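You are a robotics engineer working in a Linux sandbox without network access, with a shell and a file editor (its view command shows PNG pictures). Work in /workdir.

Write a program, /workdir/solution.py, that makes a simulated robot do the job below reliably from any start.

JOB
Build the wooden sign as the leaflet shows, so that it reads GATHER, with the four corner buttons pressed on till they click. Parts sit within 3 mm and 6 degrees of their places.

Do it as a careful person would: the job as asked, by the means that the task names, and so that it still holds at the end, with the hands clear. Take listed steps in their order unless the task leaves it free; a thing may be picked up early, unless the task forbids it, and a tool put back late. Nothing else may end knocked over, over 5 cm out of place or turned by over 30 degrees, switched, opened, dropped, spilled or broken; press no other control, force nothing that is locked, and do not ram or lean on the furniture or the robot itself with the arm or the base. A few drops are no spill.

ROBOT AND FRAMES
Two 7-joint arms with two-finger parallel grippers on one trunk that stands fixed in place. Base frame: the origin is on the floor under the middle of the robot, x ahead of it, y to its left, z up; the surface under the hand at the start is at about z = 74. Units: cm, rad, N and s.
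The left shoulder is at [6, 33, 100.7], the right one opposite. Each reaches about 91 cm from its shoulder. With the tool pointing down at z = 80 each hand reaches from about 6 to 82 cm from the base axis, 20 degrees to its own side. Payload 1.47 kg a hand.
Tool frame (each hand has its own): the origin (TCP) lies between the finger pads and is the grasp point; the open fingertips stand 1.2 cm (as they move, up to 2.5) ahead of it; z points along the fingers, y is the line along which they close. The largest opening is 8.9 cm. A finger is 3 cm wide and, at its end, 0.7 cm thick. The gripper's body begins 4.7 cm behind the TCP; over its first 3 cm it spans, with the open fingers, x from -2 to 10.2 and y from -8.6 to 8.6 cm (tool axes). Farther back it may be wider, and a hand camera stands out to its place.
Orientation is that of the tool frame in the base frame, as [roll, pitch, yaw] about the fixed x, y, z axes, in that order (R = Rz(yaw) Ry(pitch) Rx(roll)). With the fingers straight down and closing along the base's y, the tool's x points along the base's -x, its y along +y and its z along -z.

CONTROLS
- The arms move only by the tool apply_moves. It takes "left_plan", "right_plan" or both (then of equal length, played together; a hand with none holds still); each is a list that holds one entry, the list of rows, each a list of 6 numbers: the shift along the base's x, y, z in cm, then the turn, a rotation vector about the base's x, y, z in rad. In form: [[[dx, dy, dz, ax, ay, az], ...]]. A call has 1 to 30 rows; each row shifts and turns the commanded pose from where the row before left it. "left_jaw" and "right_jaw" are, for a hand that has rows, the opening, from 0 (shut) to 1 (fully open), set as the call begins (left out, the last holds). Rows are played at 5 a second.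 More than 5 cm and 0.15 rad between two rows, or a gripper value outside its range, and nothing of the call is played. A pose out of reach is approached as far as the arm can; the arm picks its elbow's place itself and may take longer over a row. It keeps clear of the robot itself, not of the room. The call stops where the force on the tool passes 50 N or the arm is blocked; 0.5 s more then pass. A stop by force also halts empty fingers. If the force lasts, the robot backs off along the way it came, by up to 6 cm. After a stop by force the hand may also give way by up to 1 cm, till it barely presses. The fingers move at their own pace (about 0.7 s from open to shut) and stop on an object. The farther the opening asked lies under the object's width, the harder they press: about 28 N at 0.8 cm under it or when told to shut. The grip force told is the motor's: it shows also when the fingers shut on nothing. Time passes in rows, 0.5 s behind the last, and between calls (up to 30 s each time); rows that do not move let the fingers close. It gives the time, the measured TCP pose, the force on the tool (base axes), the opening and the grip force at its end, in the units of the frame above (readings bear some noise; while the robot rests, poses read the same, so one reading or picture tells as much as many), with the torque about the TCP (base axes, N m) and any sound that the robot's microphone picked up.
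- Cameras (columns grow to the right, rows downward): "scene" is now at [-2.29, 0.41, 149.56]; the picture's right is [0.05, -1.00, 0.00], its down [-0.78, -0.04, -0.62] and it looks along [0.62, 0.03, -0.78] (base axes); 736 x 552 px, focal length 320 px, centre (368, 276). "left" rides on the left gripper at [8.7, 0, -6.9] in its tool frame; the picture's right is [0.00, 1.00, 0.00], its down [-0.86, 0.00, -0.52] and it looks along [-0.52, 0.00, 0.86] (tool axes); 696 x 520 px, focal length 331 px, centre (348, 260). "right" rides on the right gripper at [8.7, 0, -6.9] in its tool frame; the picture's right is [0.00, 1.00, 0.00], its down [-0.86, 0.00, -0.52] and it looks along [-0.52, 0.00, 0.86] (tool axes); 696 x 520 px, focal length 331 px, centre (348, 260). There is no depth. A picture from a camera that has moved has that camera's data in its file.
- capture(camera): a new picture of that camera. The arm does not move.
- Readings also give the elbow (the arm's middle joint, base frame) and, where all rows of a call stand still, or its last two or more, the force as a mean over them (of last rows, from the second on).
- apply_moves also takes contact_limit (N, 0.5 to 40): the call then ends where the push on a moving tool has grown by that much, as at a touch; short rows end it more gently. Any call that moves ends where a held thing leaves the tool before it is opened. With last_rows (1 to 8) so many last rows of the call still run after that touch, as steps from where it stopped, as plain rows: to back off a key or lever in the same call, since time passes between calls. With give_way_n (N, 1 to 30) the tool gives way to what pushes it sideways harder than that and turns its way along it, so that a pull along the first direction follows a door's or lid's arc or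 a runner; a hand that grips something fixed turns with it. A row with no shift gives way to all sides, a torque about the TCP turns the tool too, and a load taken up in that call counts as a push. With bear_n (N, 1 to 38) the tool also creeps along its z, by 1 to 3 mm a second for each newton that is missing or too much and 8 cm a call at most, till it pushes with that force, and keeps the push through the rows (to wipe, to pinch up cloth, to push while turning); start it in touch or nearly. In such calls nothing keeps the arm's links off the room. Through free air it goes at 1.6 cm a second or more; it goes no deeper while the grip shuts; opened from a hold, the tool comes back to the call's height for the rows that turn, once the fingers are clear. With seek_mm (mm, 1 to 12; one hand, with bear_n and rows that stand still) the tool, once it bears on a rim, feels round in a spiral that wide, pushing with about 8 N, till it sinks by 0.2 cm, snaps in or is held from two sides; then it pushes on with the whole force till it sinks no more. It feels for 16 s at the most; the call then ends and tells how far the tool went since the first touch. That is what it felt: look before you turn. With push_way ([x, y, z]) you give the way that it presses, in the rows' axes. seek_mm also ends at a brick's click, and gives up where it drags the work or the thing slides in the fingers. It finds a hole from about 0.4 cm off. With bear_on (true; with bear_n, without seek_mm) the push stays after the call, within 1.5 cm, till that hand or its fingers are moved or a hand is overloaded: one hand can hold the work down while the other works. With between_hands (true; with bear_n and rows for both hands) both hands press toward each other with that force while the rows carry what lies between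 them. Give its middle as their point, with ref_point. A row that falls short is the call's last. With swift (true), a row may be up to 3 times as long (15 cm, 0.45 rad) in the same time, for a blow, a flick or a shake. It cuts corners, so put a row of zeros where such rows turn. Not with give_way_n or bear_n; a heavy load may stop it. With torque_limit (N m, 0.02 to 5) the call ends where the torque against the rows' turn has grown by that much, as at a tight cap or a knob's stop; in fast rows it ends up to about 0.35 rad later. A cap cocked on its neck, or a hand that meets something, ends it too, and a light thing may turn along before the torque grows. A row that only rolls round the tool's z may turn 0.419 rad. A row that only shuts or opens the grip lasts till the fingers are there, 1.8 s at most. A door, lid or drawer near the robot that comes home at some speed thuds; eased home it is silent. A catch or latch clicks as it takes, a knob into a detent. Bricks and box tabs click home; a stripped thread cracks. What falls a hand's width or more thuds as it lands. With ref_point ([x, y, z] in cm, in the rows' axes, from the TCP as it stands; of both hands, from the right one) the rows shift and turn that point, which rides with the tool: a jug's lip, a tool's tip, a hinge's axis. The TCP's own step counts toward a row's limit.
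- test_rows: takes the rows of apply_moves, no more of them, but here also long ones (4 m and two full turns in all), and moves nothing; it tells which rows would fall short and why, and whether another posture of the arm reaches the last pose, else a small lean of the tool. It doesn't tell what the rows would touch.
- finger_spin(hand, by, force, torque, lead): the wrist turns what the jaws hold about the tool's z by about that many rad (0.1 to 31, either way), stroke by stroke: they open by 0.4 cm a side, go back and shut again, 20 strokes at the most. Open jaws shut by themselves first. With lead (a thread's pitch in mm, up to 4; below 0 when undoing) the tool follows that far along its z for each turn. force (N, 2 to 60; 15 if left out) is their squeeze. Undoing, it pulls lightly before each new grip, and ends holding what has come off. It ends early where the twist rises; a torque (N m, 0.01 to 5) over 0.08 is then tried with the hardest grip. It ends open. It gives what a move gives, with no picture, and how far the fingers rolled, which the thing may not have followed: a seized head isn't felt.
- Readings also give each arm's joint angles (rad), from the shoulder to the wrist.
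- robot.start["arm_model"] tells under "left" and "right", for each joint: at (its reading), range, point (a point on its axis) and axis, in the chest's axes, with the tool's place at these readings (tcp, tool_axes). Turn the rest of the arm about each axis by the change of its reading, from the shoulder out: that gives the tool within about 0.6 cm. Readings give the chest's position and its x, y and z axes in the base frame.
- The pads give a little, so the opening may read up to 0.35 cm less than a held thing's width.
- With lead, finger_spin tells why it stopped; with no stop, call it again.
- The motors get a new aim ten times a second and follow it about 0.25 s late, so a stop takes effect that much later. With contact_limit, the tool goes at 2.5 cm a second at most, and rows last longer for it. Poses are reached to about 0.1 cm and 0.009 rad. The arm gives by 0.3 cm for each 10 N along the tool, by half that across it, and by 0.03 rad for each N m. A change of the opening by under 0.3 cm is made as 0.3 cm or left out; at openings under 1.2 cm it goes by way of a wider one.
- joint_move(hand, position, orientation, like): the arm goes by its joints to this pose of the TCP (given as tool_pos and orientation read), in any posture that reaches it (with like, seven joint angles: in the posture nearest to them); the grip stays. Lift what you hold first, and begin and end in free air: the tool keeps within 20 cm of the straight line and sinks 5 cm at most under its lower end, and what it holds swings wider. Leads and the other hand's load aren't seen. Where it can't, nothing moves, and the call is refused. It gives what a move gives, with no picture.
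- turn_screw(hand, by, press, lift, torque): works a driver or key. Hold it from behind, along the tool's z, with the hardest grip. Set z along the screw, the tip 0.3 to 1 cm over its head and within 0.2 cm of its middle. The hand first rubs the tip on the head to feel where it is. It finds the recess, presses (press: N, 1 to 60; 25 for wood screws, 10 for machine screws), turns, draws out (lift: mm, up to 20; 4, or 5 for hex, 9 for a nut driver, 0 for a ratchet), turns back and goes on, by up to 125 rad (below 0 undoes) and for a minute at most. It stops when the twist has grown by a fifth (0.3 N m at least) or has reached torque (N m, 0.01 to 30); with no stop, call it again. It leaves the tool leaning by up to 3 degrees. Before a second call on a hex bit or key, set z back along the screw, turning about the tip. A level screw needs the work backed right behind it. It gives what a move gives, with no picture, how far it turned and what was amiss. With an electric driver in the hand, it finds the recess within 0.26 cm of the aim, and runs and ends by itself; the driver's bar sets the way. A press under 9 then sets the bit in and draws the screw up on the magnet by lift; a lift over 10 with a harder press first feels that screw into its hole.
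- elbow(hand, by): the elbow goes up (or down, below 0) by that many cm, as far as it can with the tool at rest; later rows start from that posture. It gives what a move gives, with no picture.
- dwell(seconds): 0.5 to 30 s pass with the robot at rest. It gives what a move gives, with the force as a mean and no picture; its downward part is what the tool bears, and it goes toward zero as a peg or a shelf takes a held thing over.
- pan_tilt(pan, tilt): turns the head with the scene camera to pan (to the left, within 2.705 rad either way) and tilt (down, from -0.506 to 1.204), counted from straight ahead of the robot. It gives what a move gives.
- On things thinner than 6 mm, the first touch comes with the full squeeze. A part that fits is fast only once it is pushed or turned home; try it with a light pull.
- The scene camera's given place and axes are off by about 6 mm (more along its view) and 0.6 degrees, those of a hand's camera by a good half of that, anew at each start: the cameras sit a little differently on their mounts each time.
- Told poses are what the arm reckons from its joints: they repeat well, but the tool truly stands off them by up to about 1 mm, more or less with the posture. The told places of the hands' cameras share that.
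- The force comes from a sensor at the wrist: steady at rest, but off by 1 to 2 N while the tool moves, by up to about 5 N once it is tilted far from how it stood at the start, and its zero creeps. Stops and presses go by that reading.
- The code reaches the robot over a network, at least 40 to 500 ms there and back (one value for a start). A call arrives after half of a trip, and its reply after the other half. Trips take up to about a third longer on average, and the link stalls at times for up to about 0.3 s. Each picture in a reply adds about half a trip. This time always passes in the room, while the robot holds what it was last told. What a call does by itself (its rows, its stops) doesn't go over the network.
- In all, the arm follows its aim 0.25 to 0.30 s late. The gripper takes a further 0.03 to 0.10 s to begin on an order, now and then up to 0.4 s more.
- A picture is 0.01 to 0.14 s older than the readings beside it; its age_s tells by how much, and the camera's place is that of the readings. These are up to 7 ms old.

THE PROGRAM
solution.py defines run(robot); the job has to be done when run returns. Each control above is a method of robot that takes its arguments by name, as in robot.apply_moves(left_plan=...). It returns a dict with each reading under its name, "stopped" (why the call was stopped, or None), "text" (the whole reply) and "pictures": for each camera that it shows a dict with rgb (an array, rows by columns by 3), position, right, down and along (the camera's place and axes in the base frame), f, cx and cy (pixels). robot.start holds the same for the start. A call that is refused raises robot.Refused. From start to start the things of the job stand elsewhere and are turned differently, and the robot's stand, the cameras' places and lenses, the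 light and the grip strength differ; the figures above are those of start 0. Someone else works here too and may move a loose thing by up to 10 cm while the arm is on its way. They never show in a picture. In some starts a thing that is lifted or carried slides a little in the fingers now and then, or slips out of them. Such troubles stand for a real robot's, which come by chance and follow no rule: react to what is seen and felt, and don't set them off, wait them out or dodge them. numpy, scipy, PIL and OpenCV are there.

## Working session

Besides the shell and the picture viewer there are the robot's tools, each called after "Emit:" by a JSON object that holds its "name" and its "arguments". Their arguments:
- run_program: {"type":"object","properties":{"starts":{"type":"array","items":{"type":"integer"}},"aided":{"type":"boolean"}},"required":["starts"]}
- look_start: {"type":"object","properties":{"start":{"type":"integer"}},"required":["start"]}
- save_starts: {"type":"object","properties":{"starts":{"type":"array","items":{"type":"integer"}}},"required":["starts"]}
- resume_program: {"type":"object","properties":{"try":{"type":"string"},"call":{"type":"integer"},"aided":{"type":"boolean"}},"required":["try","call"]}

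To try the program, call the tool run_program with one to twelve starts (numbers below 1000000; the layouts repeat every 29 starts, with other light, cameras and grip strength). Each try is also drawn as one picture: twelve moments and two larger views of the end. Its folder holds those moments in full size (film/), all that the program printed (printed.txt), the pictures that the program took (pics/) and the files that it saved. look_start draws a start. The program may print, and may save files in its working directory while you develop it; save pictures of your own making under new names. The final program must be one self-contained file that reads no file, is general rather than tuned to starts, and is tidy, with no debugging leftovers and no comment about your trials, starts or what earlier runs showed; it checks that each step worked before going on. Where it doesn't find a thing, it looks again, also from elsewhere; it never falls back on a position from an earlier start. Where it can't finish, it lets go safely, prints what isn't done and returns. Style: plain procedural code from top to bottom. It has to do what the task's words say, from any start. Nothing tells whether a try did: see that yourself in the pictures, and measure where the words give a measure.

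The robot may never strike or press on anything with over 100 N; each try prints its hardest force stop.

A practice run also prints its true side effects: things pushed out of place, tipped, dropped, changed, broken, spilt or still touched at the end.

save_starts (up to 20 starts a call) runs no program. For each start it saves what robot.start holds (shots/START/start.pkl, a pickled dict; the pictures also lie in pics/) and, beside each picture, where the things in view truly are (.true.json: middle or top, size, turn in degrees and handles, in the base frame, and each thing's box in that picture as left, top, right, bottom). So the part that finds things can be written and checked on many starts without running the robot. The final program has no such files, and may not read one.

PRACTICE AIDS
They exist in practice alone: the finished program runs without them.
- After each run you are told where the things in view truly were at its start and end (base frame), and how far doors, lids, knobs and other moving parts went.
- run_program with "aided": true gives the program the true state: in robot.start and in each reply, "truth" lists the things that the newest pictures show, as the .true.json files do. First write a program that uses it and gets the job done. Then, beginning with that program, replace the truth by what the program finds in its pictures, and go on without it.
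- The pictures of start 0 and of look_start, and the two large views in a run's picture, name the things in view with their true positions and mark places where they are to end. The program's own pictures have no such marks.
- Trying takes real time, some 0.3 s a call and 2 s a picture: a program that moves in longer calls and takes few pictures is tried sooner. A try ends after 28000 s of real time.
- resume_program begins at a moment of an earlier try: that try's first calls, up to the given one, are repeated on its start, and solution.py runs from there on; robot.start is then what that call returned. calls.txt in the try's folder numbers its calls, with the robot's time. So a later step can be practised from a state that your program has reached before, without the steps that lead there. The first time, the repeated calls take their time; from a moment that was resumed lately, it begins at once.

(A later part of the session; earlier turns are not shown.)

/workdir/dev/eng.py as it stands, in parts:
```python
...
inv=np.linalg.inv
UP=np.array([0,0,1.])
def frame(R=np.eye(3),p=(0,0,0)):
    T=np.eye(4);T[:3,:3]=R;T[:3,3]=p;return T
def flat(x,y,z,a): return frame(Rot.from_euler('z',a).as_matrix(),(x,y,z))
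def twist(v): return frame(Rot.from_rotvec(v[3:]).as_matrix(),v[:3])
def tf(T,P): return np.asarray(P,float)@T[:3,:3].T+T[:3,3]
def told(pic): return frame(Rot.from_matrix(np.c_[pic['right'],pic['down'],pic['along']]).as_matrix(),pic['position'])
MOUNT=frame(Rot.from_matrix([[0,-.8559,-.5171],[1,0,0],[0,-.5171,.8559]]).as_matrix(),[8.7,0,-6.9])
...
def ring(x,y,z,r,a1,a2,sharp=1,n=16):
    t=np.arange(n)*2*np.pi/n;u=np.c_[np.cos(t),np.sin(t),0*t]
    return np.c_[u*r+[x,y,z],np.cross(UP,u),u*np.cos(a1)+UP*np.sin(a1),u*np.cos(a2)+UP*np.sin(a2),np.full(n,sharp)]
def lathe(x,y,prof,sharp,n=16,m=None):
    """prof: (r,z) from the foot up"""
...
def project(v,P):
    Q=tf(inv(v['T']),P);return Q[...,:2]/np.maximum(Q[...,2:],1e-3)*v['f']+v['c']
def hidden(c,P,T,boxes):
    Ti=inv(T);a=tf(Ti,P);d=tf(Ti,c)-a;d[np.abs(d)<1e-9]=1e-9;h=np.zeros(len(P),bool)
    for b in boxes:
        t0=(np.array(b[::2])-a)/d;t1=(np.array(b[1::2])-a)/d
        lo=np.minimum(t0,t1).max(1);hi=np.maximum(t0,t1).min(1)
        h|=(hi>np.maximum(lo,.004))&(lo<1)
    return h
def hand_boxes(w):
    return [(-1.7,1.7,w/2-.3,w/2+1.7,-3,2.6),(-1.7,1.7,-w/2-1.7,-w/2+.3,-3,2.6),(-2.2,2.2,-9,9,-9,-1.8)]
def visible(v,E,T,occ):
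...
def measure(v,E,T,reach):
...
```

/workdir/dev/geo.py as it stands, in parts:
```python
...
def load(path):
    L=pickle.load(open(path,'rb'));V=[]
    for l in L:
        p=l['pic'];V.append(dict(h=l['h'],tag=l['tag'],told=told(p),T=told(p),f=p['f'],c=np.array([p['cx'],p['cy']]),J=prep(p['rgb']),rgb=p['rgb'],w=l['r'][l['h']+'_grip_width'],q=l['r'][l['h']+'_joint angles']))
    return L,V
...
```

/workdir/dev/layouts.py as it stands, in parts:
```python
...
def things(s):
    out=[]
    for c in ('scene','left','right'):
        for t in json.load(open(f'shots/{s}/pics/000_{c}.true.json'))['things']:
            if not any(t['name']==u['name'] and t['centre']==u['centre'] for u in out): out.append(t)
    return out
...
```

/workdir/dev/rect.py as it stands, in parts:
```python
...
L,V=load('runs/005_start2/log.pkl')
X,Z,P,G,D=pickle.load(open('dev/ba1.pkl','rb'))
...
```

View /workdir/dev/a.png

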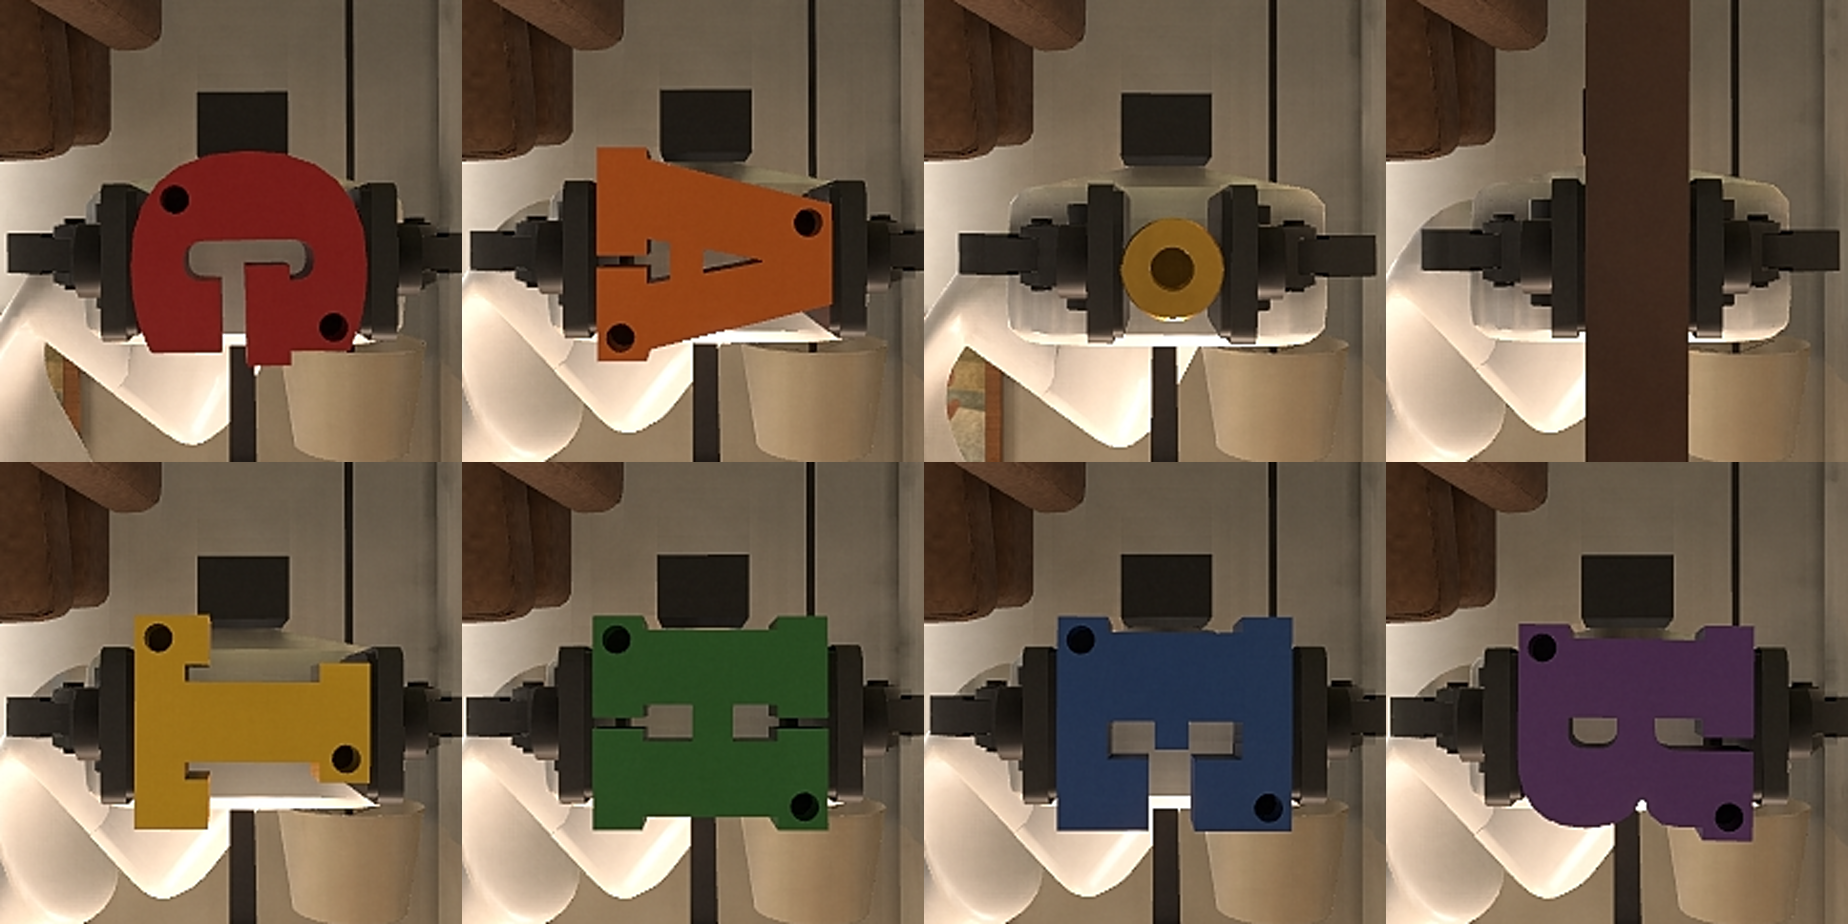

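```bash
cd /workdir; cat > dev/letters0.py <<'E'
import numpy as np
RAW={
'G':[[(483,100),(430,78),(370,65),(310,61),(245,66),(190,85),(145,120),(112,170),(93,230),(87,295),(92,355),(108,415),(140,465),(185,500),(240,520),(305,525),(370,521),(430,508),(479,487),(479,375),(508,375),(508,287),(310,287),(310,376),(337,376),(330,408),(298,420),(272,408),(263,375),(264,205),(276,177),(302,169),(330,181),(338,205),(338,241),(483,241)]],
'A':[[(1003,70),(807,70),(715,432),(695,432),(695,530),(878,530),(878,430),(851,430),(860,388),(926,388),(934,430),(903,430),(903,530),(1114,530),(1114,433),(1094,433)],[(892,205),(914,322),(870,322)]],
'T':[[(1714,80),(1291,80),(1291,227),(1392,227),(1392,182),(1421,182),(1421,441),(1385,441),(1385,542),(1620,542),(1620,441),(1583,441),(1583,182),(1614,182),(1614,227),(1714,227)]],
'H':[[(516,676),(319,676),(319,775),(342,775),(342,862),(273,862),(273,775),(298,775),(298,676),(98,676),(98,775),(122,775),(122,1037),(98,1037),(98,1137),(298,1137),(298,1037),(273,1037),(273,945),(342,945),(342,1037),(319,1037),(319,1137),(516,1137),(516,1037),(493,1037),(493,775),(516,775)]],
'E':[[(1105,667),(685,667),(685,767),(715,767),(715,1027),(685,1027),(685,1128),(1105,1128),(1105,937),(963,937),(963,1028),(893,1028),(893,929),(947,929),(947,855),(893,855),(893,767),(963,767),(963,850),(1105,850)]],
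'R':[[(1570,675),(1289,675),(1289,774),(1316,774),(1316,1035),(1289,1035),(1289,1133),(1509,1133),(1509,1035),(1473,1035),(1473,943),(1500,944),(1524,958),(1534,995),(1534,1133),(1710,1133),(1710,1035),(1685,1035),(1682,985),(1665,942),(1632,918),(1667,890),(1684,845),(1688,795),(1677,738),(1650,700),(1612,680)],[(1473,773),(1505,774),(1525,788),(1531,820),(1524,854),(1502,866),(1473,866)]]}
LET={}
for k,v in RAW.items():
    v=[np.array(p,float)*[.01,-.01] for p in v];c=(v[0].min(0)+v[0].max(0))/2;LET[k]=[p-c for p in v]
HOLES={'G':[(-1.25,1.4),(1.25,-1.6)],'A':[(-1.65,-1.83),(.6,1.82)],'T':[(-1.65,1.83),(.72,-1.83)],'H':[(-1.63,1.83),(1.63,-1.83)],'E':[(-1.63,1.83),(1.63,-1.83)],'R':[(-1.63,1.83),(1.63,-1.83)]}
E
cat > dev/ba2.py <<'E'
from rect import *
from letters0 import *
def poly(loops,z,up,ref):
    E=[];I=[];o=0
    for p,q in zip(loops,ref):
        for i in range(len(p)):
            j=(i+1)%len(p);a,b=p[i],p[j];d=b-a;l=np.linalg.norm(q[j]-q[i])
            n=max(1,int((l-.16)/.07));s=(.08+(np.arange(n)+.5)/n*(l-.16))/l if l>.2 else np.array([.5])
            E.append(np.c_[a+s[:,None]*d,np.full(len(s),z),np.tile(np.r_[d/np.linalg.norm(d),0,UP*up,-UP*up,1],(len(s),1))])
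    return np.vstack(E)
names=dict(zip('GATHER',('red','orange','yellow','green','blue','purple')))
TT={t['name']:t for t in things(2)}
U=[]
for run in('008','009'):
    L2,V2=load(f'runs/{run}_start2/log.pkl')
    for l,v in zip(L2,V2):
        if v['tag'].startswith('under'):
            v['T']=v['told']@twist(X['left']);v['tool']=frame(Rot.from_euler('xyz',l['r']['right_orientation']).as_matrix(),l['r']['right_tool_pos']);U.append(v)
OUT={};ims=[]
for k,n in names.items():
    t=TT[n+' letter'];ref=LET[k];T0=flat(*t['centre'][:2],74,np.radians(t['yaw']))
    views=[(v,T0,0) for v in V[:25] if np.linalg.norm(v['T'][:3,3]-T0[:3,3])<27 and (abs(project(v,T0[:3,3])-v['c'])<[290,200]).all()]
    a=np.radians(t['yaw']);a+=np.pi*(np.cos(a)>0)
    rel=inv(frame(Rot.from_euler('z',a).as_matrix()@np.diag([-1,1,-1]),[*t['centre'][:2],76.3]))@T0
    views+=[(v,v['tool']@rel,1) for v in U if v['tag']=='under '+n+' letter']
    nv=sum(len(p) for p in ref)
    z=np.r_[np.vstack(ref).ravel(),np.ravel(HOLES[k]),.29,np.zeros(6*len(views))];z0=z.copy();o=2*nv+5
    def build(z,under):
        loops=np.split(z[:2*nv].reshape(-1,2),np.cumsum([len(p) for p in ref])[:-1])
        if not under: return poly(loops,1.6,1,ref)
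        return np.vstack([poly(loops,0,-1,ref)]+[ring(*z[2*nv+2*i:2*nv+2*i+2],0,z[o-1],-np.pi/2,np.pi/2,n=32) for i in(0,1)])
    for it,reach in enumerate((5,4,3,2,2,1.5,1.5,1.5)):
        C=[]
        for i,(v,T,un) in enumerate(views):
            E=build(z,un);Ti=T@twist(z[o+6*i:o+6*i+6]);idx=visible(v,E,Ti,[(v['told']@inv(MOUNT),hand_boxes(v['w']))])
            C.append((idx,)+measure(v,E[idx],Ti,reach) if len(idx)>20 else None)
        def res(z):
            Es=[build(z,0),build(z,1)]
            return np.concatenate([((project(v,tf(T@twist(z[o+6*i:o+6*i+6]),Es[un][c[0],:3]))-c[1])*c[2]).sum(1) for i,((v,T,un),c) in enumerate(zip(views,C)) if c])
        W=np.concatenate([c[3] for c in C if c]);r=res(z);J=np.array([(res(z+1e-4*e)-r)/1e-4 for e in np.eye(len(z))]).T
        pr=np.r_[np.full(2*nv,1e8 if it<3 else 300),np.full(5,1e8 if it<2 else 1),np.concatenate([[10,10,10,1e3,1e3,1e2] if un else [10,10,1e5,1e8,1e8,1e2] for v,T,un in views])]
        d=0*z
        for _ in range(4):
            e=r+J@d;w=W/(1+(e/(reach/4))**2);d=np.linalg.solve((J.T*w)@J+np.diag(pr),-J.T@(w*r)-pr*(z-z0))
        z=z+d
    p=z[:2*nv].reshape(-1,2);loops=np.split(p,np.cumsum([len(p) for p in ref])[:-1]);H=z[2*nv:2*nv+4].reshape(2,2)
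    print(k,len(views),'med',np.median(abs(e)).round(3),'box',p.min(0),p.max(0),'holes',H.ravel(),z[o-1].round(3));print('  ',[np.round(l*100).astype(int).tolist() for l in loops])
    OUT[k]=(loops,H)
pickle.dump(OUT,open('dev/letters.pkl','wb'))
# pegs
p=[p for p in P if p['n']=='white slat'][0]['x'];T0=flat(p[0],p[1],74,p[2])
z=np.r_[np.ravel([(-12.65,1.4),(-10.15,-1.6),(-8.55,-1.8),(-6.3,1.82),(-4,1.82),(-1.55,-1.8),(.68,1.82),(3.95,-1.8),(5.28,1.82),(8.55,-1.8),(9.8,1.82),(13.05,-1.8)]),.25,1.7,.08]
def pegs(z): return np.vstack([lathe(x,y,[(z[24],1),(z[24],z[25]-z[26]),(z[24]-z[26],z[25])],[1,1,0],m=4) for x,y in z[:24].reshape(-1,2)])
for reach in(3,2,1.5,1.5):
    E=pegs(z);C=[]
    for v in V[25:]:
        i=visible(v,E,T0,[(v['told']@inv(MOUNT),hand_boxes(v['w']))]);i=i[np.linalg.norm(tf(T0,E[i,:3])-v['T'][:3,3],axis=1)<30]
        if len(i): C.append((v,i)+measure(v,E[i],T0,reach))
    def res(z):
        E=pegs(z);return np.concatenate([((project(v,tf(T0,E[i,:3]))-u)*n).sum(1) for v,i,u,n,w,off in C])
    W=np.concatenate([c[4] for c in C]);r=res(z);J=np.array([(res(z+1e-4*e)-r)/1e-4 for e in np.eye(len(z))]).T;d=0*z
    for _ in range(4):
        e=r+J@d;w=W/(1+(e/.5)**2);d=np.linalg.solve((J.T*w)@J,-J.T@(w*r))
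    z=z+d
print(z[:24].reshape(-1,2),z[24:],np.median(abs(e)))
for i,k in enumerate('GATHER'):
    q=z[4*i:4*i+4].reshape(2,2);print(k,(q-OUT[k][1]).ravel())
L2,V2=load('runs/009_start2/log.pkl')
def crop(v,P,w=45,s=5):
    u=project(v,np.array(P)).astype(int);im=cv2.copyMakeBorder(v['rgb'][...,::-1],w,w,w,w,0)
    return cv2.resize(im[u[1]:u[1]+2*w,u[0]:u[0]+2*w],(450,450),interpolation=cv2.INTER_CUBIC)
for v in V2: v['T']=v['told']@twist(X[v['h']])
ims=[crop(V2[0],[49.1,-42.9,74.8],70),crop(V2[1],[49.1,-42.9,90.2],70),crop(V[13],[49.1,-42.9,74.8]),crop(V[9],[49.1,-42.9,74.8])]
cv2.imwrite('dev/a.png',np.hstack(ims))
E
time python3 dev/ba2.py
```

```text
G 4 med 0.088 box [-2.102 -2.321] [2.107 2.298] holes [-1.17   1.424  1.359 -1.653] 0.271
   [[[184, 192], [132, 214], [72, 227], [13, 230], [-52, 224], [-107, 206], [-153, 174], [-187, 125], [-205, 64], [-210, -2], [-206, -62], [-189, -123], [-157, -171], [-111, -206], [-57, -226], [8, -232], [72, -229], [133, -216], [181, -195], [182, -82], [209, -82], [211, 5], [13, 7], [12, -82], [42, -82], [36, -118], [1, -131], [-29, -117], [-37, -83], [-35, 89], [-25, 118], [6, 128], [36, 116], [43, 88], [41, 54], [183, 53]]]
A 6 med 0.128 box [-2.095 -2.322] [2.104 2.321] holes [-1.645 -1.849  0.634  1.861] 0.268
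   [[[99, 232], [-98, 232], [-188, -132], [-209, -132], [-209, -231], [-25, -232], [-25, -131], [-56, -130], [-47, -87], [23, -87], [31, -131], [-2, -131], [-3, -232], [210, -232], [210, -133], [189, -133]], [[-12, 100], [11, -22], [-36, -22]]]
T 9 med 0.106 box [-2.12  -2.327] [2.118 2.311] holes [-1.661  1.838  0.704 -1.865] 0.273
   [[[212, 231], [-211, 231], [-212, 85], [-112, 84], [-112, 130], [-81, 130], [-79, -132], [-118, -132], [-118, -232], [118, -233], [118, -132], [79, -132], [80, 130], [112, 130], [112, 84], [212, 85]]]
H 7 med 0.11 box [-2.096 -2.314] [2.109 2.312] holes [-1.636  1.85   1.644 -1.844] 0.272
   [[[210, 231], [11, 231], [11, 131], [35, 131], [36, 44], [-34, 45], [-35, 132], [-9, 132], [-9, 231], [-210, 230], [-209, 132], [-184, 132], [-183, -131], [-210, -131], [-209, -230], [-10, -231], [-9, -131], [-34, -131], [-34, -36], [36, -36], [35, -131], [10, -131], [11, -231], [211, -231], [211, -131], [185, -131], [185, 132], [211, 132]]]
E 11 med 0.115 box [-2.11  -2.318] [2.111 2.312] holes [-1.638  1.843  1.642 -1.859] 0.273
   [[[211, 230], [-210, 231], [-211, 132], [-180, 132], [-180, -131], [-210, -131], [-211, -232], [210, -232], [211, -38], [68, -38], [69, -132], [-4, -132], [-3, -30], [51, -30], [52, 41], [-3, 41], [-2, 130], [69, 131], [68, 49], [211, 50]]]
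R 9 med 0.097 box [-2.118 -2.311] [2.098 2.311] holes [-1.652  1.842  1.638 -1.844] 0.272
   [[[71, 231], [-212, 231], [-212, 130], [-184, 130], [-183, -132], [-211, -132], [-211, -231], [9, -231], [9, -131], [-27, -131], [-28, -39], [1, -39], [29, -52], [34, -90], [34, -230], [210, -230], [210, -131], [184, -131], [185, -79], [171, -36], [131, -14], [167, 14], [185, 59], [188, 109], [176, 165], [148, 201], [111, 221]], [[-27, 130], [7, 132], [28, 119], [32, 84], [26, 49], [3, 37], [-27, 38]]]
[[-12.674   1.429]
 [-10.123  -1.639]
 [ -8.534  -1.848]
 [ -6.279   1.85 ]
 [ -3.95    1.849]
 [ -1.587  -1.843]
 [  0.66    1.848]
 [  3.939  -1.847]
 [  5.257   1.849]
 [  8.547  -1.846]
 [  9.856   1.848]
 [ 13.132  -1.845]] [0.247 1.72  0.129] 0.12801789839414074
G [-11.504   0.005 -11.482   0.014]
A [-6.889  0.001 -6.913 -0.011]
T [-2.289  0.011 -2.291  0.022]
H [ 2.296 -0.002  2.295 -0.004]
E [6.896 0.006 6.905 0.013]
R [11.507  0.006 11.494 -0.001]
real	0m17.555s
user	0m22.068s
sys	0m1.035s
```

View /workdir/dev/a.png

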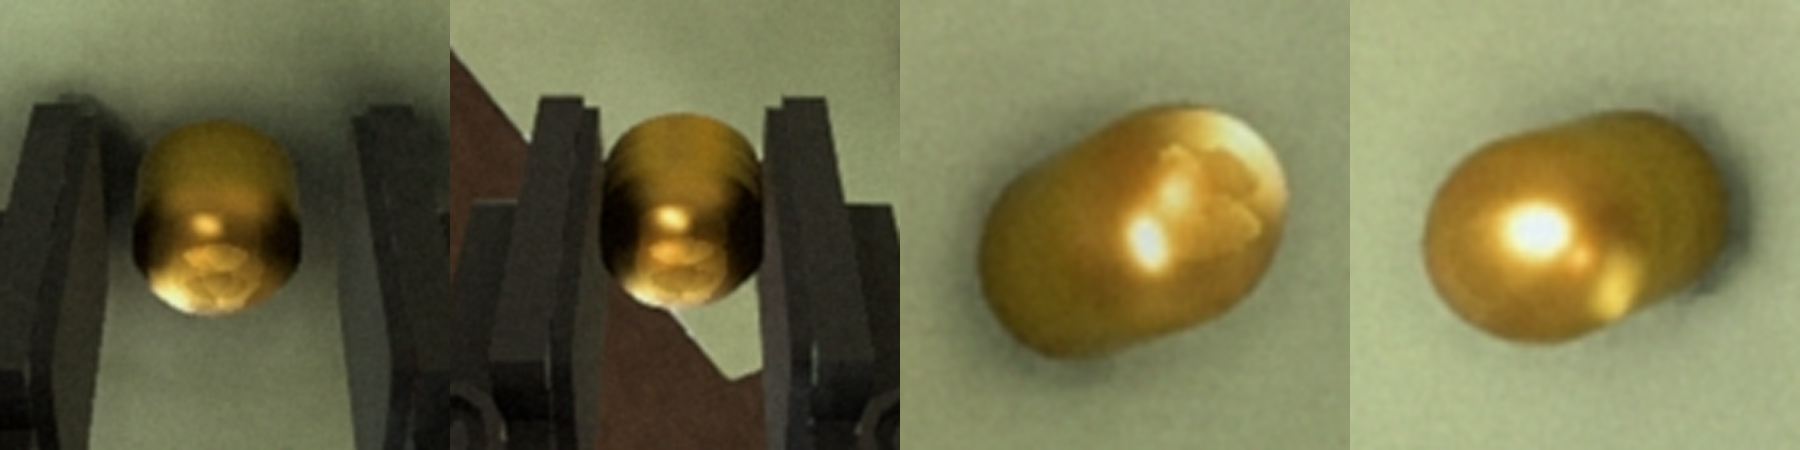

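```bash
cd /workdir; cat > dev/col.py <<'E'
from geo import *
from layouts import things
OUT=pickle.load(open('dev/letters.pkl','rb'))
key={'red letter':'G','orange letter':'A','yellow letter':'T','green letter':'H','blue letter':'E','purple letter':'R'}
import collections
D=collections.defaultdict(list);rng=np.random.default_rng(0)
def inside(n,t):
    if n in key:
        m=np.zeros((100,100),np.uint8);cv2.fillPoly(m,[np.round(l*20+50).astype(np.int32) for l in OUT[key[n]][0]],1);m=cv2.erode(m,np.ones((19,19)));y,x=np.nonzero(m);i=rng.integers(len(x),size=30)
        return np.c_[(x[i]-50)/20,(y[i]-50)/20,np.full(30,1.6)]
    h={'sign backer':.85,'white slat':1,'teal slat':1}.get(n,1.6)
    s=np.array(t['size'][:2])/2-.8
    return np.c_[rng.uniform(-1,1,(30,2))*s,np.full(30,h if n[0]!='g' else .9)]
for s in range(29):
    st=pickle.load(open(f'shots/{s}/start.pkl','rb'));T=things(s)
    for c in('left','right'):
        p=st['pictures'][c];v=dict(T=told(p),f=p['f'],c=np.array([p['cx'],p['cy']]));im=cv2.GaussianBlur(p['rgb'].astype(np.float32),(0,0),.8)
        def get(P):
            u=project(v,P);ok=(u>3).all(1)&(u<[690,500]).all(1)&~hidden(v['T'][:3,3],P,v['T']@inv(MOUNT),[(-2.2,2.2,3.7,7,-3,2),(-2.2,2.2,-7,-3.7,-3,2),(-2.2,2.2,4,10,-9,0),(-2.2,2.2,-10,-4,-9,0)])
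            u=u[ok].astype(int);return np.log(im[u[:,1],u[:,0]]+4)
        P=np.c_[rng.uniform(47,80,3000),rng.uniform(-45,45,3000),np.full(3000,74)]
        for t in T:
            q=tf(inv(flat(*t['centre'][:2],74,np.radians(t['yaw']))),P);P=P[(abs(q[:,:2])>np.array(t['size'][:2])/2+2.5).any(1)]
        a=get(P);ref=np.median(a,0);D['table'].append((a-ref)[:150]);D['ref'].append(ref[None])
        for t in T:
            if np.hypot(*(np.array(t['centre'][:2])-v['T'][:2,3]))<45: D[t['name']].append(get(tf(flat(*t['centre'][:2],74,np.radians(t['yaw'])),inside(t['name'],t)))-ref)
im=np.full((900,1800,3),255,np.uint8)
col={'sign':(100,180,220),'teal':(160,160,0),'long':(30,50,100),'shor':(30,50,100),'red ':(0,0,255),'oran':(0,128,255),'yell':(0,220,220),'gree':(0,160,0),'blue':(255,0,0),'purp':(160,0,160),'whit':(150,150,150),'gold':(0,0,0),'tabl':(150,255,150)}
for n,a in D.items():
    a=np.vstack(a);f=np.c_[a[:,0]-a[:,1],a[:,2]-a[:,1],a.max(1)];print(n,len(a),*np.percentile(f,[5,50,95],axis=0).T)
    if n=='ref':continue
    for r in f:
        cv2.circle(im,(int(350+r[0]*250),int(350-r[1]*250)),1,col[n[:4]],-1);cv2.circle(im,(int(1250+r[0]*250),int(350-r[2]*250)),1,col[n[:4]],-1)
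cv2.imwrite('dev/a.png',im)
E
python3 dev/col.py
```

```text
table 8664 [-0.015 -0.001  0.015] [-0.03   0.     0.034] [-0.087  0.007  0.105]
ref 58 [-0.066 -0.015  0.032] [-0.342 -0.299 -0.248] [5.009 5.201 5.397]
sign backer 879 [0.052 0.161 0.235] [-0.066 -0.014  0.03 ] [0.176 0.333 0.407]
teal slat 881 [-0.415 -0.371 -0.315] [0.153 0.179 0.212] [-0.175  0.052  0.148]
long frame rail 3184 [0.277 0.356 0.413] [0.001 0.062 0.12 ] [-0.662 -0.343 -0.196]
red letter 678 [1.042 1.216 1.381] [0.147 0.236 0.273] [-0.042  0.227  0.331]
orange letter 1246 [0.32  0.57  0.758] [-0.676 -0.391 -0.137] [0.003 0.269 0.392]
blue letter 858 [-0.353 -0.294 -0.139] [0.495 0.725 0.777] [-0.102  0.227  0.324]
white slat 343 [0.014 0.068 0.134] [0.145 0.189 0.272] [0.263 0.426 0.518]
short frame rail 1249 [0.329 0.402 0.444] [-0.049  0.021  0.066] [-0.624 -0.432 -0.337]
green letter 824 [-0.575 -0.512 -0.353] [-0.435 -0.388 -0.247] [-0.438 -0.217 -0.139]
purple letter 878 [0.358 0.474 0.525] [0.679 0.805 0.889] [-0.068  0.121  0.193]
gold corner button 1590 [0.082 0.248 0.356] [-0.869 -0.39   0.021] [-0.327  0.119  0.38 ]
yellow letter 679 [0.056 0.166 0.286] [-1.041 -0.651 -0.398] [0.026 0.3   0.402]
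```

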